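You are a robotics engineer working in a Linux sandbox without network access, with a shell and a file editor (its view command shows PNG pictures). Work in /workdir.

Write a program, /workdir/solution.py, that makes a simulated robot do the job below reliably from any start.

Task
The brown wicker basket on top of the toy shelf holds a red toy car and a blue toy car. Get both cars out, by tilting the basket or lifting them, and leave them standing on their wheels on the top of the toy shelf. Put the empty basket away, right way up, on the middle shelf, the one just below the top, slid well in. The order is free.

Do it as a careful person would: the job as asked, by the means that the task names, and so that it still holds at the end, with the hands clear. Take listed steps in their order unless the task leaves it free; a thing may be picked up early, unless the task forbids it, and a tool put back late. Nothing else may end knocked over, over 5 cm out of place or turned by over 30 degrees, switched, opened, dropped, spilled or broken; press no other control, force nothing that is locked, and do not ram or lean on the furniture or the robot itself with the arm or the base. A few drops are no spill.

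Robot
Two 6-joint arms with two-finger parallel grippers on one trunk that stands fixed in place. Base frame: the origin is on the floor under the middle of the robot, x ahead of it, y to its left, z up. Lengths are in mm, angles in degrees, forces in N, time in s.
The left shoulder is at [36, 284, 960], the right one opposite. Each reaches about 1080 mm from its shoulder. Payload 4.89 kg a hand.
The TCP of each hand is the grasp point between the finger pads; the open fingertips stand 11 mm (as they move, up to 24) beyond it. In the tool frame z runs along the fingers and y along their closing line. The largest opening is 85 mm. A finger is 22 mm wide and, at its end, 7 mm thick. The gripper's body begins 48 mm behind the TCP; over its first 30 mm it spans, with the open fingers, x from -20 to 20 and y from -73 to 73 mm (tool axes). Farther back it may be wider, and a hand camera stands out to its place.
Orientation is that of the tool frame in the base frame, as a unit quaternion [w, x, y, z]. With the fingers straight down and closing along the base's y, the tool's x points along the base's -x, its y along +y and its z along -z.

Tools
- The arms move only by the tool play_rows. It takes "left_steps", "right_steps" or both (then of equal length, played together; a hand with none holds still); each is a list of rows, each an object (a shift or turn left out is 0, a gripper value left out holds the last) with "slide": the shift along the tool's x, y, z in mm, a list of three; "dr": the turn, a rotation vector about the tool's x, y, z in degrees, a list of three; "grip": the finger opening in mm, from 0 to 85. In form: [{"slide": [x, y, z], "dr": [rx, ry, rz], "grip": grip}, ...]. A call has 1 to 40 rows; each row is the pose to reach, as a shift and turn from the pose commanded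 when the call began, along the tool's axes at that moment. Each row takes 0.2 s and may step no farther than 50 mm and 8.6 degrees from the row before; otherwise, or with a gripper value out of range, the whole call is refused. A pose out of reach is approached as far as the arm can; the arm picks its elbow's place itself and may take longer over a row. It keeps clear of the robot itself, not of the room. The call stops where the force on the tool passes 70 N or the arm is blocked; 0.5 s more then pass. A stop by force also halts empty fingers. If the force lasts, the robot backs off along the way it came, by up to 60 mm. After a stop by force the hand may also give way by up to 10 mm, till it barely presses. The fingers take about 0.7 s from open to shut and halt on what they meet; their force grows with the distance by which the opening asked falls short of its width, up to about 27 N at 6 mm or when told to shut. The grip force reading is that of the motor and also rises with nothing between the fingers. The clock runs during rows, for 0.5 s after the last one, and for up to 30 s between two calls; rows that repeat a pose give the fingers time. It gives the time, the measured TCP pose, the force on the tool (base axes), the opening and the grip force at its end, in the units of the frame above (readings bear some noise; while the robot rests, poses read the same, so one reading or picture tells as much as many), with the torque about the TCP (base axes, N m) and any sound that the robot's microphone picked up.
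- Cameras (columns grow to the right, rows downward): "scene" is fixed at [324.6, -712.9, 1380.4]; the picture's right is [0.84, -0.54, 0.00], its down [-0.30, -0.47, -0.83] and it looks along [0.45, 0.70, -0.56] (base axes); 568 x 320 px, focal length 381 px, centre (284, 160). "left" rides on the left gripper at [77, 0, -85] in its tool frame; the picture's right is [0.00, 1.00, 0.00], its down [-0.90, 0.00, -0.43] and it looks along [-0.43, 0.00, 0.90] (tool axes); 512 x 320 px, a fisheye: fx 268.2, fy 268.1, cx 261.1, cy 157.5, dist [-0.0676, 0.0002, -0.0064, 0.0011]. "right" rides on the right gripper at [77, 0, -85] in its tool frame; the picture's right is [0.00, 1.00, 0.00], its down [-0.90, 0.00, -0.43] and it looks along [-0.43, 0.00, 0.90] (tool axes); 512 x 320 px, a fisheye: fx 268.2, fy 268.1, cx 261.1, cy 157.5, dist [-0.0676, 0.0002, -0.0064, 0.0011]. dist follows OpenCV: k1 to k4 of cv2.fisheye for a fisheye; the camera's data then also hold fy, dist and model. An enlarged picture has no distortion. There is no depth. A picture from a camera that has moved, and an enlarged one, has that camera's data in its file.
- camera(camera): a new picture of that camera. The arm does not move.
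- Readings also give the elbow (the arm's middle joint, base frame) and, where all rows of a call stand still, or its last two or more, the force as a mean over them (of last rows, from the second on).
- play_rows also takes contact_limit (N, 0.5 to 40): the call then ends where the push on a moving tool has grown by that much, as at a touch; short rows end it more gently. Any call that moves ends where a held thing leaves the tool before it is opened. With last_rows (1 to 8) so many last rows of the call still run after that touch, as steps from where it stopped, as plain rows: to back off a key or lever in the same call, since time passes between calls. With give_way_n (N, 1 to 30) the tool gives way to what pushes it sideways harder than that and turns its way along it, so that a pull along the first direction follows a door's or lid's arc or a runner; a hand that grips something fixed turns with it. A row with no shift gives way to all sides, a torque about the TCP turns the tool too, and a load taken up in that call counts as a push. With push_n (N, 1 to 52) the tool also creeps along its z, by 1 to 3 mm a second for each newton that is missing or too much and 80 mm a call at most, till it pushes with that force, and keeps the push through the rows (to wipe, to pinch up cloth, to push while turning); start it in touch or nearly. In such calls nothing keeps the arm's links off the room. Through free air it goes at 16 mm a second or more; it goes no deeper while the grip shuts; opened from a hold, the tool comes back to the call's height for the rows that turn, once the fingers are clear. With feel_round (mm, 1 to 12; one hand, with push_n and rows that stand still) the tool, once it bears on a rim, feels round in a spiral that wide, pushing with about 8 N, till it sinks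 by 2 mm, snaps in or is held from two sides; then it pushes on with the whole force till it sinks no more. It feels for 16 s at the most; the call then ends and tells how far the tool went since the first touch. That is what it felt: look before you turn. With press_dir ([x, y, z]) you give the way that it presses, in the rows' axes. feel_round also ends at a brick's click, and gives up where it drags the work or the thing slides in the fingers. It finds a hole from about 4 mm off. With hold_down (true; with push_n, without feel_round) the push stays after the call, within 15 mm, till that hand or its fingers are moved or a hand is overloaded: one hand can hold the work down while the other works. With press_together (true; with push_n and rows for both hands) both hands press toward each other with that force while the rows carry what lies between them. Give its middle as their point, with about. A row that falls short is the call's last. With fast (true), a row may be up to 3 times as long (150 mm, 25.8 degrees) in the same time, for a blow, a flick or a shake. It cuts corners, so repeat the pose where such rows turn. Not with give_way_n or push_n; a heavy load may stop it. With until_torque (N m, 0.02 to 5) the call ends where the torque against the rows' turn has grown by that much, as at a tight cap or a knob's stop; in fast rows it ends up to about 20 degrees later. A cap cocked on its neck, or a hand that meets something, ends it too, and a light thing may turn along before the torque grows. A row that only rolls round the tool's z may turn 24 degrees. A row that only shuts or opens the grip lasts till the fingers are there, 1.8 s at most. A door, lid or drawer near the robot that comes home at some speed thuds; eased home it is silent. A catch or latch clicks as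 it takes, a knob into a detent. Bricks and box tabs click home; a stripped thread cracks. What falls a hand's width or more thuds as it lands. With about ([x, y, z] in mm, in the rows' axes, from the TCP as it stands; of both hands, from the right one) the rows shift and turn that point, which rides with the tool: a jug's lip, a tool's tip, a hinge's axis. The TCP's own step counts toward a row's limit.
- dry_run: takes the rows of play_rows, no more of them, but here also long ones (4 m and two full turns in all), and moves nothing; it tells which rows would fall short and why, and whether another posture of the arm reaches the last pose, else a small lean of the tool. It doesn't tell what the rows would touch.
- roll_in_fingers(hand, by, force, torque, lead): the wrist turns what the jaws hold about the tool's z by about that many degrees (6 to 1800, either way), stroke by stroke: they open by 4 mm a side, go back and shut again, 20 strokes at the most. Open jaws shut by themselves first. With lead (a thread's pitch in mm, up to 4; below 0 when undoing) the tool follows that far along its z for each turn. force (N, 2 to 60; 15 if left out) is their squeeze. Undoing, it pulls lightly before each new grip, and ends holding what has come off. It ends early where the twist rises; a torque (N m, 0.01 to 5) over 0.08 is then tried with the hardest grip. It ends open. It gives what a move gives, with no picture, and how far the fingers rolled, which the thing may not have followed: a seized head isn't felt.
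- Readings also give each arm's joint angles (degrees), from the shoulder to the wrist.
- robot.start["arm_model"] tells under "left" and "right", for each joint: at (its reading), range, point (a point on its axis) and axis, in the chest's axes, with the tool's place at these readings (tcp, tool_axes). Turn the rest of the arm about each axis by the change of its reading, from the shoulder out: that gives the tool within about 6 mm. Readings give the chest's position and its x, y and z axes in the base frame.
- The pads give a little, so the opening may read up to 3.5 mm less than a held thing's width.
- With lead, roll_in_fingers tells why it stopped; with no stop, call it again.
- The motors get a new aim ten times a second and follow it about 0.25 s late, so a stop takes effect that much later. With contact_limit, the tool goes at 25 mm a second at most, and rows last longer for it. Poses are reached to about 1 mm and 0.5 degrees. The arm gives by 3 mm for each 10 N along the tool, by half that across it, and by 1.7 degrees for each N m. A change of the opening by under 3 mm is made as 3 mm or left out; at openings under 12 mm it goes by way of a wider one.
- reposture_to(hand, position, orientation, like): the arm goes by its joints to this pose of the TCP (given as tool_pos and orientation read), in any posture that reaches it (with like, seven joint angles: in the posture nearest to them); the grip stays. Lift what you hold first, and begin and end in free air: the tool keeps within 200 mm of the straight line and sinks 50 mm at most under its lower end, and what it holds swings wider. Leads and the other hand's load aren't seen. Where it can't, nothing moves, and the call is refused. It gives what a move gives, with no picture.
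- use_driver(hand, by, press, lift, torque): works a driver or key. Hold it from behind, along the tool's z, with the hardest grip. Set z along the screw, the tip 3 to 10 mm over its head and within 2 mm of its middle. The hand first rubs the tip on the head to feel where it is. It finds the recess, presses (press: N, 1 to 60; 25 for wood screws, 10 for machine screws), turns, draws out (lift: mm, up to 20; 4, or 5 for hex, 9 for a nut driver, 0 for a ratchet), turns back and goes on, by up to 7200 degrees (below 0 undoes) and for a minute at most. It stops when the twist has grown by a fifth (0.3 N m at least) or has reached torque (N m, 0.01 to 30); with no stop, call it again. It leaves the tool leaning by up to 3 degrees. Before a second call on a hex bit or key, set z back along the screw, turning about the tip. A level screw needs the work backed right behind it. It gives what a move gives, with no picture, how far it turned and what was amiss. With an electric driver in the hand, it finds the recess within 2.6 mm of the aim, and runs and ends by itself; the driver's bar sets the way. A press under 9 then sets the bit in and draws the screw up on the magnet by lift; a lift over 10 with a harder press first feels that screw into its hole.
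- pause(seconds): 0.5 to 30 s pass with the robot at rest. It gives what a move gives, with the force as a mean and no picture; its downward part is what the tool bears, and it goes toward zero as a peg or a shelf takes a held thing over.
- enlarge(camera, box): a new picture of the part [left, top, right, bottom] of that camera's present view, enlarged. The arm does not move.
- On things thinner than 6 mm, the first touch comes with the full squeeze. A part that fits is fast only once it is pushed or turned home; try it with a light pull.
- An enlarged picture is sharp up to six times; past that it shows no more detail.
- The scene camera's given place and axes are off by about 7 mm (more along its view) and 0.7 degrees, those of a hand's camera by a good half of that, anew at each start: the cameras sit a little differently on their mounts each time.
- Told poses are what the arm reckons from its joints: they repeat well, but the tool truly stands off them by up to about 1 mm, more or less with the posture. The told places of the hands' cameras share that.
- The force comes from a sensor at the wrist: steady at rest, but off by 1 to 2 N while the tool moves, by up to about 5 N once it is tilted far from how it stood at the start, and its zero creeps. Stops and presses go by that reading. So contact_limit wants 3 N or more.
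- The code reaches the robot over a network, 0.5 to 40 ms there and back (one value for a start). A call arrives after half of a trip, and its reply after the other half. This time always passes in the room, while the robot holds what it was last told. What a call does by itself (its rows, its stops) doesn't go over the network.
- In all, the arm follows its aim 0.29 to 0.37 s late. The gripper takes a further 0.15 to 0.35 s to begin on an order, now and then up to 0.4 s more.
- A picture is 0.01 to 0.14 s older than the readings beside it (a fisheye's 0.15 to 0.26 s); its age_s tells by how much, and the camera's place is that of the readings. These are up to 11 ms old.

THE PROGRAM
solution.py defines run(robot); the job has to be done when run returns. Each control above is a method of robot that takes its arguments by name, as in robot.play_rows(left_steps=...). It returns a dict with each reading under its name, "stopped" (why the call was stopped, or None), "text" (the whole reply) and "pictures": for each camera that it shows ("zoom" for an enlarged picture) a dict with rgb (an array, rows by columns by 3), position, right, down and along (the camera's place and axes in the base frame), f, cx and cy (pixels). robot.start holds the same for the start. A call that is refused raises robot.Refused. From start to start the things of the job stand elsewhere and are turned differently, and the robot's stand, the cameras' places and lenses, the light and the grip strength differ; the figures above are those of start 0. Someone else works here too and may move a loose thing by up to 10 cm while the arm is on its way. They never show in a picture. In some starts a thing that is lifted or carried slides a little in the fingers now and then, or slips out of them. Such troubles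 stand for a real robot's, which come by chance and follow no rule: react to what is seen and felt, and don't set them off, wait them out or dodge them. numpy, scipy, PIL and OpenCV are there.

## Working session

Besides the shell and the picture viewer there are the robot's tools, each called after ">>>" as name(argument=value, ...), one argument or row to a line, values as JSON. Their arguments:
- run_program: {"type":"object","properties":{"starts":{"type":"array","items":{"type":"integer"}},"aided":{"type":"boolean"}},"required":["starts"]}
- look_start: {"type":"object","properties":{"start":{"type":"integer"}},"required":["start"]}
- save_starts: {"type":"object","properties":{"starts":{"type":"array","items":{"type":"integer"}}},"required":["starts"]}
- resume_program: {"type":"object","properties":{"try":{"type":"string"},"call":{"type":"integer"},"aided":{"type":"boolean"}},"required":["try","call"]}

Start 0 reads:
t: 0.0
left_tool_pos: [522.7, 201.7, 1110.4]
left_orientation: [0.0, 0.0, 1.0, 0.0]
left_wrist_force: [0.0, 0.0, 0.0]
left_ft_torque: [0.0, 0.0, 0.0]
left_opening: 85.1
left_gripper_force: 0.0
left_joint angles: [10.0, 0.4, 0.0, 94.4, 94.8, 90.0, 10.0]
left_elbow: [62.1, 413.0, 1385.1]
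right_tool_pos: [583.4, -209.4, 1085.6]
right_orientation: [0.0, 0.0, 1.0, 0.0]
right_wrist_force: [0.0, 0.0, 0.0]
right_ft_torque: [0.0, 0.0, 0.0]
right_opening: 85.1
right_gripper_force: 0.0
right_joint angles: [8.2, 8.1, 0.0, 89.7, 97.8, 90.0, 8.2]
right_elbow: [118.0, -405.0, 1381.0]
chest position: [-0.1, 0.3, 960.0]
chest axes: [[1.0, 0.0, 0.0], [0.0, 1.0, 0.0], [0.0, 0.0, 1.0]]
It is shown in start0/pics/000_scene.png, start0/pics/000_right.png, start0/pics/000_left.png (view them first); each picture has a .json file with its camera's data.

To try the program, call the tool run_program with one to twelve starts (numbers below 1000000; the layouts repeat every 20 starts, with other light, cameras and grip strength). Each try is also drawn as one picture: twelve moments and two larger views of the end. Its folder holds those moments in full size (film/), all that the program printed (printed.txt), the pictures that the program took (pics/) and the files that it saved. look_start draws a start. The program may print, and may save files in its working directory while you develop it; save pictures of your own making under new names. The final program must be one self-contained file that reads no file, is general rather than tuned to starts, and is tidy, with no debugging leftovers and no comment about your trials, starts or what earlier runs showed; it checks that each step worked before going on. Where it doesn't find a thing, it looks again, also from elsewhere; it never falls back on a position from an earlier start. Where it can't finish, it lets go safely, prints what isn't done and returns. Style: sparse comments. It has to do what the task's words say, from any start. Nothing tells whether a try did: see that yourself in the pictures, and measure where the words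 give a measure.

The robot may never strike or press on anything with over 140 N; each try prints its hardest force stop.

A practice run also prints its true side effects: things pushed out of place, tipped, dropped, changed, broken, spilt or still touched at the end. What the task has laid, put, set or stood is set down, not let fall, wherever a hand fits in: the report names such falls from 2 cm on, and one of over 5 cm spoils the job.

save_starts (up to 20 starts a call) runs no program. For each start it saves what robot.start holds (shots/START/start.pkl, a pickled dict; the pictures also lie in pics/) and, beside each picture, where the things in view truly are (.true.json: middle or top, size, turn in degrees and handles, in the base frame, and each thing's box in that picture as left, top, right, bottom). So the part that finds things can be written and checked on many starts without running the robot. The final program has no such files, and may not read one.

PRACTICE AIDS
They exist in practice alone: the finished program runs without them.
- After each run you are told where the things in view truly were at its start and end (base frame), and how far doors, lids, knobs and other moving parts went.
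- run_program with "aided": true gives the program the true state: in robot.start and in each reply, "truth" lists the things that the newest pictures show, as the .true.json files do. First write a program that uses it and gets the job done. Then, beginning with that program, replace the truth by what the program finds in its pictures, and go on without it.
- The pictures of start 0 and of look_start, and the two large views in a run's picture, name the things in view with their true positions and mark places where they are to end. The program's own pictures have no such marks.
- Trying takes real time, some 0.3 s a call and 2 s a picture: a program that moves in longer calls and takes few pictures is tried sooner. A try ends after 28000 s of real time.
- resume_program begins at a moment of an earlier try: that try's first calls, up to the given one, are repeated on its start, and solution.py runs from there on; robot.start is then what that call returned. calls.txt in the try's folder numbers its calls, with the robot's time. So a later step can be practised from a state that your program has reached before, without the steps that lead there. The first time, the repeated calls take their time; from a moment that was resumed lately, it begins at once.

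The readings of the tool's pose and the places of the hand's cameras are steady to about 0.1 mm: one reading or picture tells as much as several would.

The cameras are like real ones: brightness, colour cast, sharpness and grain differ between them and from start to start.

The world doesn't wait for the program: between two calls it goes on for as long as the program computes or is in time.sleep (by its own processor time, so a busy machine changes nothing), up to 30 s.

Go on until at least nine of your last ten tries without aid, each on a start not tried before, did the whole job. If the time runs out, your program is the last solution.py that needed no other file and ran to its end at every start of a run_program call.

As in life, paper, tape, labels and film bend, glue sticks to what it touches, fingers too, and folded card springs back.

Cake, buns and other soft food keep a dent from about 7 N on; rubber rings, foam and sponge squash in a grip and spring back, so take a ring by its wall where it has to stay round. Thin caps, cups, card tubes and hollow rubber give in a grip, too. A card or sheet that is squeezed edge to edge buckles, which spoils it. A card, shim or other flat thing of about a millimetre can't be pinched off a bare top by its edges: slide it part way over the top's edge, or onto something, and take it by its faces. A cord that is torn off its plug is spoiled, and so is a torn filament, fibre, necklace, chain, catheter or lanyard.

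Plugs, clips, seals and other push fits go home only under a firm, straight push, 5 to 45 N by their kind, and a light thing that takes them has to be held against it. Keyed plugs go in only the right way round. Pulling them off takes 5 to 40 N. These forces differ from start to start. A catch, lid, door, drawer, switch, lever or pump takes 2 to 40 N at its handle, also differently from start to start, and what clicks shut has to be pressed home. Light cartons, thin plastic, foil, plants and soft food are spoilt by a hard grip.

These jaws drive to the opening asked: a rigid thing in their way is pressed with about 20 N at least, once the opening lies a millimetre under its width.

```bash
cd /workdir; ls -laR . | head -50; cat start0/pics/*.json; nproc; python3 -V; pip list 2>/dev/null
```

```text
.:
total 16
drwxr-xr-x  4 agent agent 4096 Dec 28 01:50 .
drwxr-xr-x 22 root  root  4096 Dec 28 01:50 ..
drwxr-xr-x  2 agent agent 4096 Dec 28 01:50 pics
drwxr-xr-x  3 agent agent 4096 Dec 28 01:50 start0

./pics:
total 8
drwxr-xr-x 2 agent agent 4096 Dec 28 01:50 .
drwxr-xr-x 4 agent agent 4096 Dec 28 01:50 ..

./start0:
total 12
drwxr-xr-x 3 agent agent 4096 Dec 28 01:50 .
drwxr-xr-x 4 agent agent 4096 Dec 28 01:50 ..
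drwxr-xr-x 2 agent agent 4096 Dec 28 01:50 pics

./start0/pics:
total 688
drwxr-xr-x 2 agent agent   4096 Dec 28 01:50 .
drwxr-xr-x 3 agent agent   4096 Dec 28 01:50 ..
-rw-r--r-- 1 agent agent    268 Jan  1  1970 000_left.json
-rw-r--r-- 1 agent agent 207877 Jan  1  1970 000_left.png
-rw-r--r-- 1 agent agent    270 Jan  1  1970 000_right.json
-rw-r--r-- 1 agent agent 194247 Jan  1  1970 000_right.png
-rw-r--r-- 1 agent agent    196 Jan  1  1970 000_scene.json
-rw-r--r-- 1 agent agent 276400 Jan  1  1970 000_scene.png
{"position": [446.3, 201.8, 1194.5], "right": [0.0012, 1.0, 0.0009], "down": [0.9024, -0.0015, 0.431], "along": [0.431, 0.0003, -0.9024], "f": 268.2, "cx": 261.1, "cy": 157.5, "fy": 268.1, "dist": [-0.0676, 0.0002, -0.0064, 0.0011], "model": "fisheye", "age_s": 0.189}{"position": [507.5, -208.0, 1170.2], "right": [0.0006, 1.0, 0.0012], "down": [0.9025, -0.001, 0.4308], "along": [0.4308, 0.0008, -0.9025], "f": 268.2, "cx": 261.1, "cy": 157.5, "fy": 268.1, "dist": [-0.0676, 0.0002, -0.0064, 0.0011], "model": "fisheye", "age_s": 0.233}{"position": [324.6, -712.9, 1380.4], "right": [0.8423, -0.539, 0.0], "down": [-0.3029, -0.4733, -0.8272], "along": [0.4459, 0.6968, -0.5619], "f": 381.3, "cx": 284.0, "cy": 160.0, "age_s": 0.115}2
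Python 3.13.15
```

View /workdir/start0/pics/000_scene.png

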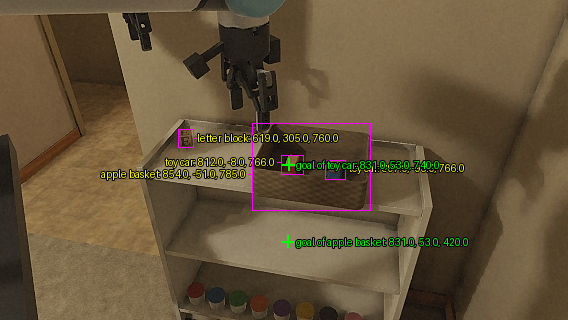

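View /workdir/start0/pics/000_right.png

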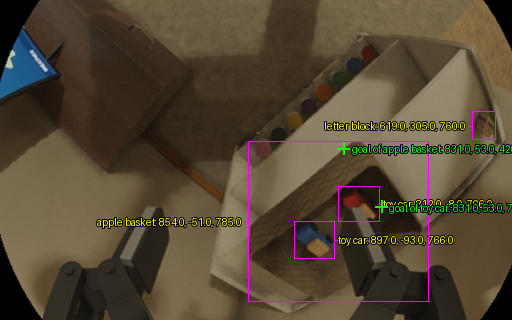

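View /workdir/start0/pics/000_left.png

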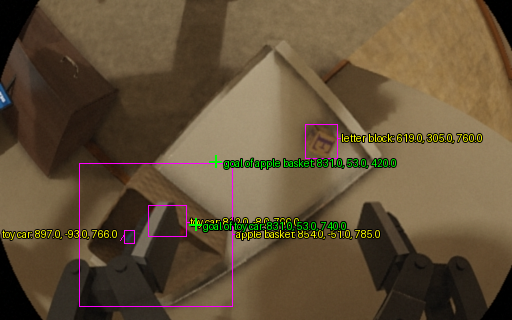

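>>> save_starts(
  starts=[0,1,2,3,4,5,6,7,8,9,10,11,12,13,14,15,16,17,18,19],
)

```text
shots/0: start.pkl, pics/000_scene.true.json, pics/000_right.true.json, pics/000_left.true.json
shots/1: start.pkl, pics/000_scene.true.json, pics/000_right.true.json, pics/000_left.true.json
shots/2: start.pkl, pics/000_scene.true.json, pics/000_right.true.json, pics/000_left.true.json
shots/3: start.pkl, pics/000_scene.true.json, pics/000_right.true.json, pics/000_left.true.json
shots/4: start.pkl, pics/000_scene.true.json, pics/000_right.true.json, pics/000_left.true.json
shots/5: start.pkl, pics/000_scene.true.json, pics/000_right.true.json, pics/000_left.true.json
shots/6: start.pkl, pics/000_scene.true.json, pics/000_right.true.json, pics/000_left.true.json
shots/7: start.pkl, pics/000_scene.true.json, pics/000_right.true.json, pics/000_left.true.json
shots/8: start.pkl, pics/000_scene.true.json, pics/000_right.true.json, pics/000_left.true.json
shots/9: start.pkl, pics/000_scene.true.json, pics/000_right.true.json, pics/000_left.true.json
shots/10: start.pkl, pics/000_scene.true.json, pics/000_right.true.json, pics/000_left.true.json
shots/11: start.pkl, pics/000_scene.true.json, pics/000_right.true.json, pics/000_left.true.json
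shots/12: start.pkl, pics/000_scene.true.json, pics/000_right.true.json, pics/000_left.true.json
shots/13: start.pkl, pics/000_scene.true.json, pics/000_right.true.json, pics/000_left.true.json
shots/14: start.pkl, pics/000_scene.true.json, pics/000_right.true.json, pics/000_left.true.json
shots/15: start.pkl, pics/000_scene.true.json, pics/000_right.true.json, pics/000_left.true.json
shots/16: start.pkl, pics/000_scene.true.json, pics/000_right.true.json, pics/000_left.true.json
shots/17: start.pkl, pics/000_scene.true.json, pics/000_right.true.json, pics/000_left.true.json
shots/18: start.pkl, pics/000_scene.true.json, pics/000_right.true.json, pics/000_left.true.json
shots/19: start.pkl, pics/000_scene.true.json, pics/000_right.true.json, pics/000_left.true.json
```

```bash
cd /workdir; ls -R shots/0; for f in shots/0/pics/*.true.json; do echo $f; cat $f; echo; done; python3 -c "
import pickle
d=pickle.load(open('shots/0/start.pkl','rb'))
for k,v in d.items():
    if k=='pictures':
        for c,p in v.items(): print(c,{a:(b if a!='rgb' else b.shape) for a,b in p.items()})
    else: print(k,':',v)
"; python3 -c "
import numpy,scipy,cv2,PIL;print(numpy.__version__,scipy.__version__,cv2.__version__,PIL.__version__)"; free -g
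```

```text
shots/0:
pics
start.pkl

shots/0/pics:
000_left.json
000_left.png
000_left.true.json
000_right.json
000_right.png
000_right.true.json
000_scene.json
000_scene.png
000_scene.true.json
shots/0/pics/000_left.true.json
{"time_s": 0.0, "things": [{"name": "toy car", "centre": [812.0, -8.0, 766.0], "size": [50.0, 90.0, 40.0], "yaw": -45.0, "tilt": 0, "foot_top_z": [746.0, 786.0], "box": [148, 205, 186, 236]}, {"name": "toy shelf top shelf", "top": [831.0, 53.0, 740.0], "size": [740.0, 260.0], "yaw": -45.0}, {"name": "toy car", "centre": [897.0, -93.0, 766.0], "size": [50.0, 90.0, 40.0], "yaw": -45.0, "tilt": 0, "foot_top_z": [746.0, 786.0], "box": [124, 230, 134, 243]}, {"name": "apple basket", "centre": [854.0, -51.0, 785.0], "size": [240.0, 290.0, 90.0], "yaw": 45.0, "tilt": 0, "foot_top_z": [740.0, 830.0], "box": [79, 163, 232, 306]}, {"name": "toy shelf second shelf", "top": [831.0, 53.0, 420.0], "size": [740.0, 260.0], "yaw": -45.0}, {"name": "letter block", "centre": [619.0, 305.0, 760.0], "size": [40.0, 40.0, 40.0], "yaw": -22.0, "tilt": 0, "foot_top_z": [740.0, 780.0], "box": [305, 124, 337, 158]}]}
shots/0/pics/000_right.true.json
{"time_s": 0.0, "things": [{"name": "toy car", "centre": [812.0, -8.0, 766.0], "size": [50.0, 90.0, 40.0], "yaw": -45.0, "tilt": 0, "foot_top_z": [746.0, 786.0], "box": [338, 186, 379, 221]}, {"name": "toy shelf top shelf", "top": [831.0, 53.0, 740.0], "size": [740.0, 260.0], "yaw": -45.0}, {"name": "toy car", "centre": [897.0, -93.0, 766.0], "size": [50.0, 90.0, 40.0], "yaw": -45.0, "tilt": 0, "foot_top_z": [746.0, 786.0], "box": [294, 221, 334, 258]}, {"name": "apple basket", "centre": [854.0, -51.0, 785.0], "size": [240.0, 290.0, 90.0], "yaw": 45.0, "tilt": 0, "foot_top_z": [740.0, 830.0], "box": [248, 141, 428, 301]}, {"name":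 "toy shelf second shelf", "top": [831.0, 53.0, 420.0], "size": [740.0, 260.0], "yaw": -45.0}, {"name": "letter block", "centre": [619.0, 305.0, 760.0], "size": [40.0, 40.0, 40.0], "yaw": -22.0, "tilt": 0, "foot_top_z": [740.0, 780.0], "box": [472, 111, 495, 139]}]}
shots/0/pics/000_scene.true.json
{"time_s": 0.0, "things": [{"name": "toy car", "centre": [812.0, -8.0, 766.0], "size": [50.0, 90.0, 40.0], "yaw": -45.0, "tilt": 0, "foot_top_z": [746.0, 786.0], "box": [281, 155, 303, 174]}, {"name": "toy shelf top shelf", "top": [831.0, 53.0, 740.0], "size": [740.0, 260.0], "yaw": -45.0}, {"name": "toy car", "centre": [897.0, -93.0, 766.0], "size": [50.0, 90.0, 40.0], "yaw": -45.0, "tilt": 0, "foot_top_z": [746.0, 786.0], "box": [325, 160, 345, 179]}, {"name": "apple basket", "centre": [854.0, -51.0, 785.0], "size": [240.0, 290.0, 90.0], "yaw": 45.0, "tilt": 0, "foot_top_z": [740.0, 830.0], "box": [252, 123, 370, 210]}, {"name": "toy shelf second shelf", "top": [831.0, 53.0, 420.0], "size": [740.0, 260.0], "yaw": -45.0}, {"name": "letter block", "centre": [619.0, 305.0, 760.0], "size": [40.0, 40.0, 40.0], "yaw": -22.0, "tilt": 0, "foot_top_z": [740.0, 780.0], "box": [178, 129, 193, 147]}]}
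stopped : None
text : t: 0.0
left_tool_pos: [522.7, 201.7, 1110.4]
left_orientation: [0.0, 0.0, 1.0, 0.0]
left_wrist_force: [0.0, 0.0, 0.0]
left_ft_torque: [0.0, 0.0, 0.0]
left_opening: 85.1
left_gripper_force: 0.0
left_joint angles: [10.0, 0.4, 0.0, 94.4, 94.8, 90.0, 10.0]
left_elbow: [62.1, 413.0, 1385.1]
right_tool_pos: [583.4, -209.4, 1085.6]
right_orientation: [0.0, 0.0, 1.0, 0.0]
right_wrist_force: [0.0, 0.0, 0.0]
right_ft_torque: [0.0, 0.0, 0.0]
right_opening: 85.1
right_gripper_force: 0.0
right_joint angles: [8.2, 8.1, 0.0, 89.7, 97.8, 90.0, 8.2]
right_elbow: [118.0, -405.0, 1381.0]
chest position: [-0.1, 0.3, 960.0]
chest axes: [[1.0, 0.0, 0.0], [0.0, 1.0, 0.0], [0.0, 0.0, 1.0]]
t : 0.0
left_tool_pos : [522.7, 201.7, 1110.4]
left_orientation : [0.0, 0.0, 1.0, 0.0]
left_wrist_force : [0.0, 0.0, 0.0]
left_ft_torque : [0.0, 0.0, 0.0]
left_opening : 85.1
left_gripper_force : 0.0
left_joint angles : [10.0, 0.4, 0.0, 94.4, 94.8, 90.0, 10.0]
left_elbow : [62.1, 413.0, 1385.1]
right_tool_pos : [583.4, -209.4, 1085.6]
right_orientation : [0.0, 0.0, 1.0, 0.0]
right_wrist_force : [0.0, 0.0, 0.0]
right_ft_torque : [0.0, 0.0, 0.0]
right_opening : 85.1
right_gripper_force : 0.0
right_joint angles : [8.2, 8.1, 0.0, 89.7, 97.8, 90.0, 8.2]
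right_elbow : [118.0, -405.0, 1381.0]
chest position : [-0.1, 0.3, 960.0]
chest axes : [[1.0, 0.0, 0.0], [0.0, 1.0, 0.0], [0.0, 0.0, 1.0]]
scene {'position': array([ 324.6, -712.9, 1380.4]), 'right': array([ 0.8423, -0.539 ,  0.    ]), 'down': array([-0.3029, -0.4733, -0.8272]), 'along': array([ 0.4459,  0.6968, -0.5619]), 'f': 381.3, 'cx': 284.0, 'cy': 160.0, 'age_s': 0.115, 'rgb': (320, 568, 3)}
right {'position': array([ 507.5, -208. , 1170.2]), 'right': array([6.0e-04, 1.0e+00, 1.2e-03]), 'down': array([ 0.9025, -0.001 ,  0.4308]), 'along': array([ 4.308e-01,  8.000e-04, -9.025e-01]), 'f': 268.2, 'cx': 261.1, 'cy': 157.5, 'fy': 268.1, 'dist': array([-0.0676,  0.0002, -0.0064,  0.0011]), 'model': 'fisheye', 'age_s': 0.233, 'rgb': (320, 512, 3)}
left {'position': array([ 446.3,  201.8, 1194.5]), 'right': array([1.2e-03, 1.0e+00, 9.0e-04]), 'down': array([ 0.9024, -0.0015,  0.431 ]), 'along': array([ 4.310e-01,  3.000e-04, -9.024e-01]), 'f': 268.2, 'cx': 261.1, 'cy': 157.5, 'fy': 268.1, 'dist': array([-0.0676,  0.0002, -0.0064,  0.0011]), 'model': 'fisheye', 'age_s': 0.189, 'rgb': (320, 512, 3)}
arm_model : {'left': {'at': [10.04, 0.41, 0.0, 94.36, 94.78, 89.98, 10.01], 'range': [[-170.0, 170.0], [-95.0, 112.0], [0.0, 0.0], [2.0, 164.0], [-66.0, 273.0], [-170.0, 170.0], [-175.0, 175.0]], 'point': [[60.0, 420.0, 0.0], [35.9, 284.1, 0.0], [35.9, 284.1, 0.0], [61.8, 412.6, 425.0], [446.4, 344.5, 392.4], [424.3, 219.4, 392.4], [522.8, 201.9, 292.4]], 'axis': [[0.0, 0.0, -1.0], [0.1743, 0.9847, 0.0], [0.0, 0.0, 0.0], [0.1743, 0.9847, 0.0], [-0.1743, -0.9847, 0.0], [0.9847, -0.1743, 0.0003], [-0.0002, 0.0003, 1.0]], 'slides': [False, False, False, False, False, False, False], 'tcp': [522.8, 201.9, 150.4], 'tool_axes': [[-1.0, 0.0006, -0.0002], [0.0006, 1.0, -0.0003], [0.0002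, -0.0003, -1.0]]}, 'right': {'at': [8.18, 8.11, 0.0, 89.67, 97.77, 90.0, 8.17], 'range': [[-170.0, 170.0], [-95.0, 112.0], [0.0, 0.0], [2.0, 164.0], [-66.0, 273.0], [-170.0, 170.0], [-175.0, 175.0]], 'point': [[60.0, -420.0, 0.0], [40.4, -283.4, 0.0], [40.4, -283.4, 0.0], [118.3, -404.5, 420.8], [502.8, -349.3, 367.7], [484.7, -223.6, 367.7], [583.7, -209.4, 267.7]], 'axis': [[0.0, 0.0, 1.0], [-0.1422, 0.9898, 0.0], [0.0, 0.0, 0.0], [-0.1422, 0.9898, 0.0], [0.1422, -0.9898, 0.0], [-0.9898, -0.1422, 0.0001], [-0.0001, 0.0, -1.0]], 'slides': [False, False, False, False, False, False, False], 'tcp': [583.7, -209.4, 125.6], 'tool_axes': [[-1.0, -0.0001, 0.0001], [-0.0001, 1.0, 0.0], [-0.0001, 0.0, -1.0]]}}
2.3.5 1.16.1 4.12.0 12.3.0
               total        used        free      shared  buff/cache   available
Mem:               3           0           3           0           0           3
Swap:              0           0           0
```

```bash
cd /workdir; mkdir -p dev; cat > dev/summ.py <<'E'
import pickle,json,glob,numpy as np,sys
from PIL import Image
for s in range(20):
    d=pickle.load(open(f'shots/{s}/start.pkl','rb'))
    th={}
    for c in ['scene','left','right']:
        for t in json.load(open(f'shots/{s}/pics/000_{c}.true.json'))['things']:
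            th[(t['name'],tuple(t.get('centre',t.get('top'))))]=t
    print('---',s,d['left_tool_pos'],d['right_tool_pos'],d['chest position'],d['pictures']['scene']['position'],d['pictures']['scene']['along'], d['pictures']['scene']['f'],d['pictures']['scene']['rgb'].shape,d['pictures']['left']['f'])
    for k,t in sorted(th.items()):
        print('   ',k,t['size'],t['yaw'],t.get('foot_top_z'))
for g in range(4):
    im=Image.new('RGB',(568+1024,320*5))
    for i in range(5):
        d=pickle.load(open(f'shots/{g*5+i}/start.pkl','rb'))
        im.paste(Image.fromarray(d['pictures']['scene']['rgb']),(0,320*i))
        im.paste(Image.fromarray(d['pictures']['left']['rgb']),(568,320*i))
        im.paste(Image.fromarray(d['pictures']['right']['rgb']),(568+512,320*i))
    im.save(f'dev/m{g}.png')
E
python3 dev/summ.py
```

```text
--- 0 [522.7, 201.7, 1110.4] [583.4, -209.4, 1085.6] [-0.1, 0.3, 960.0] [ 324.6 -712.9 1380.4] [ 0.4459  0.6968 -0.5619] 381.3 (320, 568, 3) 268.2
    ('apple basket', (854.0, -51.0, 785.0)) [240.0, 290.0, 90.0] 45.0 [740.0, 830.0]
    ('letter block', (619.0, 305.0, 760.0)) [40.0, 40.0, 40.0] -22.0 [740.0, 780.0]
    ('toy car', (812.0, -8.0, 766.0)) [50.0, 90.0, 40.0] -45.0 [746.0, 786.0]
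    ('toy car', (897.0, -93.0, 766.0)) [50.0, 90.0, 40.0] -45.0 [746.0, 786.0]
    ('toy shelf second shelf', (831.0, 53.0, 420.0)) [740.0, 260.0] -45.0 None
    ('toy shelf top shelf', (831.0, 53.0, 740.0)) [740.0, 260.0] -45.0 None
--- 1 [615.7, 140.3, 1054.5] [613.7, -260.4, 1056.9] [0.1, 0.1, 960.1] [ 493.3 -798.  1410.3] [ 0.2673  0.7609 -0.5912] 416.5 (320, 568, 3) 268.2
    ('apple basket', (795.0, -110.0, 785.0)) [240.0, 290.0, 90.0] 45.0 [740.0, 830.0]
    ('letter block', (559.0, 245.0, 760.0)) [40.0, 40.0, 40.0] -22.0 [740.0, 780.0]
    ('toy car', (752.0, -68.0, 766.0)) [50.0, 90.0, 40.0] -45.0 [746.0, 786.0]
    ('toy car', (837.0, -153.0, 766.0)) [50.0, 90.0, 40.0] -45.0 [746.0, 786.0]
    ('toy shelf second shelf', (760.0, -18.0, 420.0)) [740.0, 260.0] -45.0 None
    ('toy shelf top shelf', (760.0, -18.0, 740.0)) [740.0, 260.0] -45.0 None
--- 2 [540.3, 149.8, 1108.5] [473.9, -299.3, 1108.8] [-0.1, -0.1, 960.1] [ 636.9  865.6 1800.1] [ 0.0094 -0.6526 -0.7576] 439.6 (320, 568, 3) 268.2
    ('apple basket', (691.0, -90.0, 785.0)) [240.0, 290.0, 90.0] 0.0 [740.0, 830.0]Traceback (most recent call last):
  File "/workdir/dev/summ.py", line 11, in <module>
    print('   ',k,t['size'],t['yaw'],t.get('foot_top_z'))
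                  ~^^^^^^^^
KeyError: 'size'
```

View /workdir/dev/m0.png

```text
The path /workdir/dev/m0.png does not exist. Please provide a valid path.
```

```bash
cd /workdir; sed -i "s/print('   ',k,t\['size'\],t\['yaw'\],t.get('foot_top_z'))/print('   ',k,t.get('size'),t.get('yaw'),t.get('foot_top_z'), '' if 'size' in t else t)/" dev/summ.py; python3 dev/summ.py
```

```text
--- 0 [522.7, 201.7, 1110.4] [583.4, -209.4, 1085.6] [-0.1, 0.3, 960.0] [ 324.6 -712.9 1380.4] [ 0.4459  0.6968 -0.5619] 381.3 (320, 568, 3) 268.2
    ('apple basket', (854.0, -51.0, 785.0)) [240.0, 290.0, 90.0] 45.0 [740.0, 830.0] 
    ('letter block', (619.0, 305.0, 760.0)) [40.0, 40.0, 40.0] -22.0 [740.0, 780.0] 
    ('toy car', (812.0, -8.0, 766.0)) [50.0, 90.0, 40.0] -45.0 [746.0, 786.0] 
    ('toy car', (897.0, -93.0, 766.0)) [50.0, 90.0, 40.0] -45.0 [746.0, 786.0] 
    ('toy shelf second shelf', (831.0, 53.0, 420.0)) [740.0, 260.0] -45.0 None 
    ('toy shelf top shelf', (831.0, 53.0, 740.0)) [740.0, 260.0] -45.0 None 
--- 1 [615.7, 140.3, 1054.5] [613.7, -260.4, 1056.9] [0.1, 0.1, 960.1] [ 493.3 -798.  1410.3] [ 0.2673  0.7609 -0.5912] 416.5 (320, 568, 3) 268.2
    ('apple basket', (795.0, -110.0, 785.0)) [240.0, 290.0, 90.0] 45.0 [740.0, 830.0] 
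    ('letter block', (559.0, 245.0, 760.0)) [40.0, 40.0, 40.0] -22.0 [740.0, 780.0] 
    ('toy car', (752.0, -68.0, 766.0)) [50.0, 90.0, 40.0] -45.0 [746.0, 786.0] 
    ('toy car', (837.0, -153.0, 766.0)) [50.0, 90.0, 40.0] -45.0 [746.0, 786.0] 
    ('toy shelf second shelf', (760.0, -18.0, 420.0)) [740.0, 260.0] -45.0 None 
    ('toy shelf top shelf', (760.0, -18.0, 740.0)) [740.0, 260.0] -45.0 None 
--- 2 [540.3, 149.8, 1108.5] [473.9, -299.3, 1108.8] [-0.1, -0.1, 960.1] [ 636.9  865.6 1800.1] [ 0.0094 -0.6526 -0.7576] 439.6 (320, 568, 3) 268.2
    ('apple basket', (691.0, -90.0, 785.0)) [240.0, 290.0, 90.0] 0.0 [740.0, 830.0] 
    ('family room light switch', (867.0, 330.0, 1173.0)) None None None {'name': 'family room light switch', 'centre': [867.0, 330.0, 1173.0], 'handles': [[860.0, 330.0, 1177.0]], 'moves': 'turns', 'axis': [0.0, 1.0, 0.0], 'pivot': [874.0, 330.0, 1170.0], 'now': 25.0, 'shut_open': [-25.0, 25.0]}
    ('toy car', (691.0, -150.0, 766.0)) [50.0, 90.0, 40.0] -90.0 [746.0, 786.0] 
    ('toy car', (691.0, -30.0, 766.0)) [50.0, 90.0, 40.0] -90.0 [746.0, 786.0] 
    ('toy shelf top shelf', (725.0, 0.0, 740.0)) [740.0, 260.0] -90.0 None 
--- 3 [558.9, 44.8, 1021.9] [533.5, -450.8, 1048.4] [-0.1, -0.2, 960.0] [ 508.7  788.1 1759.9] [ 0.0987 -0.6822 -0.7245] 439.6 (320, 568, 3) 268.2
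    ('apple basket', (720.0, -226.0, 785.0)) [240.0, 290.0, 90.0] 0.0 [740.0, 830.0] 
    ('family room light switch', (867.0, 230.0, 1173.0)) None None None {'name': 'family room light switch', 'centre': [867.0, 230.0, 1173.0], 'handles': [[859.0, 230.0, 1177.0]], 'moves': 'turns', 'axis': [0.0, 1.0, 0.0], 'pivot': [874.0, 230.0, 1170.0], 'now': 25.0, 'shut_open': [-25.0, 25.0]}
    ('letter block', (806.0, 192.0, 760.0)) [40.0, 40.0, 40.0] -67.0 [740.0, 780.0] 
    ('toy car', (720.0, -286.0, 766.0)) [50.0, 90.0, 40.0] -90.0 [746.0, 786.0] 
    ('toy car', (720.0, -166.0, 766.0)) [50.0, 90.0, 40.0] -90.0 [746.0, 786.0] 
    ('toy shelf top shelf', (725.0, -100.0, 740.0)) [740.0, 260.0] -90.0 None 
--- 4 [639.4, 188.3, 1071.3] [634.4, -396.8, 1110.6] [-0.2, -0.1, 960.0] [ 586.1 1087.4 2103.1] [ 0.0264 -0.6593 -0.7514] 439.6 (320, 568, 3) 268.2
    ('apple basket', (720.0, -234.0, 785.0)) [240.0, 290.0, 90.0] 0.0 [740.0, 830.0] 
    ('letter block', (806.0, 183.0, 760.0)) [40.0, 40.0, 40.0] -67.0 [740.0, 780.0] 
    ('toy car', (720.0, -294.0, 766.0)) [50.0, 90.0, 40.0] -90.0 [746.0, 786.0] 
    ('toy car', (720.0, -174.0, 766.0)) [50.0, 90.0, 40.0] -90.0 [746.0, 786.0] 
    ('toy shelf top shelf', (725.0, 0.0, 740.0)) [740.0, 260.0] -90.0 None 
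--- 5 [598.8, 119.9, 1027.3] [529.9, -435.4, 1075.3] [0.1, -0.0, 960.0] [ 157.6 -448.8 1517.3] [ 0.5256  0.4229 -0.7382] 439.6 (320, 568, 3) 268.2
    ('apple basket', (720.0, -216.0, 785.0)) [240.0, 290.0, 90.0] 0.0 [740.0, 830.0] 
    ('letter block', (806.0, 202.0, 760.0)) [40.0, 40.0, 40.0] -67.0 [740.0, 780.0] 
    ('toy car', (720.0, -276.0, 766.0)) [50.0, 90.0, 40.0] -90.0 [746.0, 786.0] 
    ('toy car', (720.0, -156.0, 766.0)) [50.0, 90.0, 40.0] -90.0 [746.0, 786.0] 
    ('toy shelf second shelf', (725.0, -50.0, 420.0)) [740.0, 260.0] -90.0 None 
    ('toy shelf top shelf', (725.0, -50.0, 740.0)) [740.0, 260.0] -90.0 None 
--- 6 [547.5, 118.9, 1069.8] [515.9, -348.3, 1096.4] [-0.1, -0.0, 960.1] [ 696.4  766.5 1830.3] [-0.04   -0.6407 -0.7668] 410.9 (320, 568, 3) 268.2
    ('apple basket', (720.0, -276.0, 785.0)) [240.0, 290.0, 90.0] 0.0 [740.0, 830.0] 
    ('family room light switch', (867.0, 280.0, 1173.0)) None None None {'name': 'family room light switch', 'centre': [867.0, 280.0, 1173.0], 'handles': [[859.0, 280.0, 1177.0]], 'moves': 'turns', 'axis': [0.0, 1.0, 0.0], 'pivot': [874.0, 280.0, 1170.0], 'now': 25.0, 'shut_open': [-25.0, 25.0]}
    ('letter block', (806.0, 142.0, 760.0)) [40.0, 40.0, 40.0] -67.0 [740.0, 780.0] 
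    ('toy car', (720.0, -336.0, 766.0)) [50.0, 90.0, 40.0] -90.0 [746.0, 786.0] 
    ('toy car', (720.0, -216.0, 766.0)) [50.0, 90.0, 40.0] -90.0 [746.0, 786.0] 
    ('toy shelf top shelf', (725.0, -50.0, 740.0)) [740.0, 260.0] -90.0 None 
--- 7 [550.1, 107.6, 1103.1] [615.2, -356.1, 1056.8] [-0.1, 0.0, 960.1] [  14.  -485.1 1373.9] [ 0.6957  0.3442 -0.6306] 439.6 (320, 568, 3) 268.2
    ('apple basket', (720.0, -229.0, 785.0)) [240.0, 290.0, 90.0] 0.0 [740.0, 830.0] 
    ('letter block', (806.0, 189.0, 760.0)) [40.0, 40.0, 40.0] -67.0 [740.0, 780.0] 
    ('toy car', (720.0, -289.0, 766.0)) [50.0, 90.0, 40.0] -90.0 [746.0, 786.0] 
    ('toy car', (720.0, -169.0, 766.0)) [50.0, 90.0, 40.0] -90.0 [746.0, 786.0] 
    ('toy shelf second shelf', (725.0, -50.0, 420.0)) [740.0, 260.0] -90.0 None 
    ('toy shelf top shelf', (725.0, -50.0, 740.0)) [740.0, 260.0] -90.0 None 
--- 8 [536.8, 161.7, 1058.5] [507.2, -342.9, 1018.6] [0.0, 0.0, 960.0] [ 688.2  593.7 1521.3] [-0.0409 -0.6757 -0.736 ] 305.3 (320, 568, 3) 268.2
    ('apple basket', (720.0, -219.0, 785.0)) [240.0, 290.0, 90.0] 0.0 [740.0, 830.0] 
    ('family room light switch', (867.0, 280.0, 1173.0)) None None None {'name': 'family room light switch', 'centre': [867.0, 280.0, 1173.0], 'handles': [[859.0, 280.0, 1177.0]], 'moves': 'turns', 'axis': [0.0, 1.0, 0.0], 'pivot': [874.0, 280.0, 1170.0], 'now': 25.0, 'shut_open': [-25.0, 25.0]}
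    ('letter block', (806.0, 199.0, 760.0)) [40.0, 40.0, 40.0] -67.0 [740.0, 780.0] 
    ('toy car', (720.0, -279.0, 766.0)) [50.0, 90.0, 40.0] -90.0 [746.0, 786.0] 
    ('toy car', (720.0, -159.0, 766.0)) [50.0, 90.0, 40.0] -90.0 [746.0, 786.0] 
    ('toy shelf top shelf', (725.0, -50.0, 740.0)) [740.0, 260.0] -90.0 None 
--- 9 [551.2, 102.2, 1111.5] [536.4, -293.8, 1099.6] [0.0, 0.0, 960.0] [ 720.2   39.7 1754.8] [-0.0356 -0.146  -0.9887] 318.2 (320, 568, 3) 268.2
    ('apple basket', (720.0, -205.0, 785.0)) [240.0, 290.0, 90.0] 0.0 [740.0, 830.0] 
    ('letter block', (806.0, 213.0, 760.0)) [40.0, 40.0, 40.0] -67.0 [740.0, 780.0] 
    ('toy car', (720.0, -265.0, 766.0)) [50.0, 90.0, 40.0] -90.0 [746.0, 786.0] 
    ('toy car', (720.0, -145.0, 766.0)) [50.0, 90.0, 40.0] -90.0 [746.0, 786.0] 
    ('toy shelf top shelf', (725.0, -50.0, 740.0)) [740.0, 260.0] -90.0 None 
--- 10 [545.4, 129.6, 1035.0] [617.7, -468.1, 1111.6] [0.0, -0.0, 960.0] [ -46.7 -551.3 1238.3] [ 0.815   0.4027 -0.4167] 420.4 (320, 568, 3) 268.2
    ('apple basket', (720.0, -258.0, 785.0)) [240.0, 290.0, 90.0] 0.0 [740.0, 830.0] 
    ('letter block', (806.0, 160.0, 760.0)) [40.0, 40.0, 40.0] -67.0 [740.0, 780.0] 
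    ('toy car', (720.0, -318.0, 766.0)) [50.0, 90.0, 40.0] -90.0 [746.0, 786.0] 
    ('toy car', (720.0, -198.0, 766.0)) [50.0, 90.0, 40.0] -90.0 [746.0, 786.0] 
    ('toy shelf second shelf', (725.0, -50.0, 420.0)) [740.0, 260.0] -90.0 None 
    ('toy shelf top shelf', (725.0, -50.0, 740.0)) [740.0, 260.0] -90.0 None 
--- 11 [624.2, 245.3, 1052.2] [559.8, -213.9, 1084.9] [0.1, 0.0, 960.1] [  -36.6 -1119.2  1925.4] [ 0.454   0.6234 -0.6366] 439.6 (320, 568, 3) 268.2
    ('apple basket', (863.0, -42.0, 785.0)) [240.0, 290.0, 90.0] 45.0 [740.0, 830.0] 
    ('letter block', (628.0, 314.0, 760.0)) [40.0, 40.0, 40.0] -22.0 [740.0, 780.0] 
    ('toy car', (820.0, 0.0, 766.0)) [50.0, 90.0, 40.0] -45.0 [746.0, 786.0] 
    ('toy car', (905.0, -85.0, 766.0)) [50.0, 90.0, 40.0] -45.0 [746.0, 786.0] 
    ('toy shelf second shelf', (831.0, 53.0, 420.0)) [740.0, 260.0] -45.0 None 
    ('toy shelf top shelf', (831.0, 53.0, 740.0)) [740.0, 260.0] -45.0 None 
--- 12 [616.4, 149.6, 1037.8] [583.7, -349.9, 1014.7] [-0.0, 0.1, 960.0] [-222.8 1207.3 1654. ] [ 0.497  -0.7038 -0.5076] 439.6 (320, 568, 3) 268.2
    ('apple basket', (720.0, -166.0, 785.0)) [240.0, 290.0, 90.0] 0.0 [740.0, 830.0] 
    ('letter block', (806.0, 252.0, 760.0)) [40.0, 40.0, 40.0] -67.0 [740.0, 780.0] 
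    ('toy car', (720.0, -226.0, 766.0)) [50.0, 90.0, 40.0] -90.0 [746.0, 786.0] 
    ('toy car', (720.0, -106.0, 766.0)) [50.0, 90.0, 40.0] -90.0 [746.0, 786.0] 
    ('toy shelf second shelf', (725.0, 0.0, 420.0)) [740.0, 260.0] -90.0 None 
    ('toy shelf top shelf', (725.0, 0.0, 740.0)) [740.0, 260.0] -90.0 None 
--- 13 [552.0, 101.4, 1092.4] [609.4, -378.5, 1019.1] [0.0, -0.0, 960.0] [ 298.7   74.9 1680.6] [ 0.38   -0.2129 -0.9002] 363.2 (320, 568, 3) 268.2
    ('apple basket', (720.0, -259.0, 785.0)) [240.0, 290.0, 90.0] 0.0 [740.0, 830.0] 
    ('family room light switch', (867.0, 280.0, 1173.0)) None None None {'name': 'family room light switch', 'centre': [867.0, 280.0, 1173.0], 'handles': [[860.0, 280.0, 1177.0]], 'moves': 'turns', 'axis': [0.0, 1.0, 0.0], 'pivot': [874.0, 280.0, 1170.0], 'now': 25.0, 'shut_open': [-25.0, 25.0]}
    ('letter block', (806.0, 158.0, 760.0)) [40.0, 40.0, 40.0] -67.0 [740.0, 780.0] 
    ('toy car', (720.0, -319.0, 766.0)) [50.0, 90.0, 40.0] -90.0 [746.0, 786.0] 
    ('toy car', (720.0, -199.0, 766.0)) [50.0, 90.0, 40.0] -90.0 [746.0, 786.0] 
    ('toy shelf top shelf', (725.0, -50.0, 740.0)) [740.0, 260.0] -90.0 None 
--- 14 [549.8, 109.5, 1076.5] [472.6, -370.1, 1111.8] [-0.1, -0.2, 960.0] [ 656.8  783.6 1777.4] [-0.0023 -0.6775 -0.7355] 439.6 (320, 568, 3) 268.2
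    ('apple basket', (720.0, -238.0, 785.0)) [240.0, 290.0, 90.0] 0.0 [740.0, 830.0] 
    ('family room light switch', (867.0, 230.0, 1173.0)) None None None {'name': 'family room light switch', 'centre': [867.0, 230.0, 1173.0], 'handles': [[859.0, 230.0, 1177.0]], 'moves': 'turns', 'axis': [0.0, 1.0, 0.0], 'pivot': [874.0, 230.0, 1170.0], 'now': 25.0, 'shut_open': [-25.0, 25.0]}
    ('letter block', (806.0, 180.0, 760.0)) [40.0, 40.0, 40.0] -67.0 [740.0, 780.0] 
    ('toy car', (720.0, -298.0, 766.0)) [50.0, 90.0, 40.0] -90.0 [746.0, 786.0] 
    ('toy car', (720.0, -178.0, 766.0)) [50.0, 90.0, 40.0] -90.0 [746.0, 786.0] 
    ('toy shelf top shelf', (725.0, -100.0, 740.0)) [740.0, 260.0] -90.0 None 
--- 15 [555.2, 76.6, 1067.0] [595.1, -436.5, 1095.6] [-0.0, 0.0, 960.0] [ 702.6  822.3 1771.3] [-0.045  -0.6852 -0.727 ] 418.4 (320, 568, 3) 268.2
    ('apple basket', (720.0, -261.0, 785.0)) [240.0, 290.0, 90.0] 0.0 [740.0, 830.0] 
    ('family room light switch', (867.0, 280.0, 1173.0)) None None None {'name': 'family room light switch', 'centre': [867.0, 280.0, 1173.0], 'handles': [[859.0, 280.0, 1177.0]], 'moves': 'turns', 'axis': [0.0, 1.0, 0.0], 'pivot': [874.0, 280.0, 1170.0], 'now': 25.0, 'shut_open': [-25.0, 25.0]}
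    ('letter block', (806.0, 157.0, 760.0)) [40.0, 40.0, 40.0] -67.0 [740.0, 780.0] 
    ('toy car', (720.0, -321.0, 766.0)) [50.0, 90.0, 40.0] -90.0 [746.0, 786.0] 
    ('toy car', (720.0, -201.0, 766.0)) [50.0, 90.0, 40.0] -90.0 [746.0, 786.0] 
    ('toy shelf top shelf', (725.0, -50.0, 740.0)) [740.0, 260.0] -90.0 None 
--- 16 [520.4, 208.3, 1096.9] [523.5, -198.3, 1102.1] [0.0, -0.1, 960.1] [    3.9 -1296.2  1776.4] [ 0.4341  0.7149 -0.5481] 439.6 (320, 568, 3) 268.2
    ('apple basket', (856.0, -49.0, 785.0)) [240.0, 290.0, 90.0] 45.0 [740.0, 830.0] 
    ('letter block', (622.0, 308.0, 760.0)) [40.0, 40.0, 40.0] -22.0 [740.0, 780.0] 
    ('toy car', (814.0, -6.0, 766.0)) [50.0, 90.0, 40.0] -45.0 [746.0, 786.0] 
    ('toy car', (899.0, -91.0, 766.0)) [50.0, 90.0, 40.0] -45.0 [746.0, 786.0] 
    ('toy shelf second shelf', (831.0, 53.0, 420.0)) [740.0, 260.0] -45.0 None 
--- 17 [546.3, 125.4, 1111.2] [540.8, -495.7, 1101.6] [-0.1, 0.0, 959.9] [ 730.5  919.3 1648.3] [-0.066  -0.7689 -0.636 ] 430.5 (320, 568, 3) 268.2
    ('apple basket', (720.0, -265.0, 785.0)) [240.0, 290.0, 90.0] 0.0 [740.0, 830.0] 
    ('family room light switch', (867.0, 280.0, 1173.0)) None None None {'name': 'family room light switch', 'centre': [867.0, 280.0, 1173.0], 'handles': [[859.0, 280.0, 1177.0]], 'moves': 'turns', 'axis': [0.0, 1.0, 0.0], 'pivot': [874.0, 280.0, 1170.0], 'now': 25.0, 'shut_open': [-25.0, 25.0]}
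    ('letter block', (806.0, 153.0, 760.0)) [40.0, 40.0, 40.0] -67.0 [740.0, 780.0] 
    ('toy car', (720.0, -325.0, 766.0)) [50.0, 90.0, 40.0] -90.0 [746.0, 786.0] 
    ('toy car', (720.0, -205.0, 766.0)) [50.0, 90.0, 40.0] -90.0 [746.0, 786.0] 
    ('toy shelf top shelf', (725.0, -50.0, 740.0)) [740.0, 260.0] -90.0 None 
--- 18 [559.1, 265.5, 1043.7] [662.3, -280.1, 1086.7] [-0.0, -0.1, 960.0] [ 622.  -771.4 1439.1] [ 0.211   0.7726 -0.5988] 433.7 (320, 568, 3) 268.2
    ('apple basket', (856.0, -49.0, 785.0)) [240.0, 290.0, 90.0] 45.0 [740.0, 830.0] 
    ('letter block', (622.0, 308.0, 760.0)) [40.0, 40.0, 40.0] -22.0 [740.0, 780.0] 
    ('toy car', (814.0, -6.0, 766.0)) [50.0, 90.0, 40.0] -45.0 [746.0, 786.0] 
    ('toy car', (899.0, -91.0, 766.0)) [50.0, 90.0, 40.0] -45.0 [746.0, 786.0] 
    ('toy shelf second shelf', (831.0, 53.0, 420.0)) [740.0, 260.0] -45.0 None 
    ('toy shelf top shelf', (831.0, 53.0, 740.0)) [740.0, 260.0] -45.0 None 
--- 19 [635.6, 131.6, 1025.5] [520.1, -420.0, 1031.6] [0.0, 0.2, 960.0] [ 735.8  856.8 1752.9] [-0.0558 -0.7071 -0.7049] 425.9 (320, 568, 3) 268.2
    ('apple basket', (720.0, -265.0, 785.0)) [240.0, 290.0, 90.0] 0.0 [740.0, 830.0] 
    ('family room light switch', (867.0, 280.0, 1173.0)) None None None {'name': 'family room light switch', 'centre': [867.0, 280.0, 1173.0], 'handles': [[859.0, 280.0, 1177.0]], 'moves': 'turns', 'axis': [0.0, 1.0, 0.0], 'pivot': [874.0, 280.0, 1170.0], 'now': 25.0, 'shut_open': [-25.0, 25.0]}
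    ('letter block', (806.0, 153.0, 760.0)) [40.0, 40.0, 40.0] -67.0 [740.0, 780.0] 
    ('toy car', (720.0, -325.0, 766.0)) [50.0, 90.0, 40.0] -90.0 [746.0, 786.0] 
    ('toy car', (720.0, -205.0, 766.0)) [50.0, 90.0, 40.0] -90.0 [746.0, 786.0] 
    ('toy shelf top shelf', (725.0, -50.0, 740.0)) [740.0, 260.0] -90.0 None 
```

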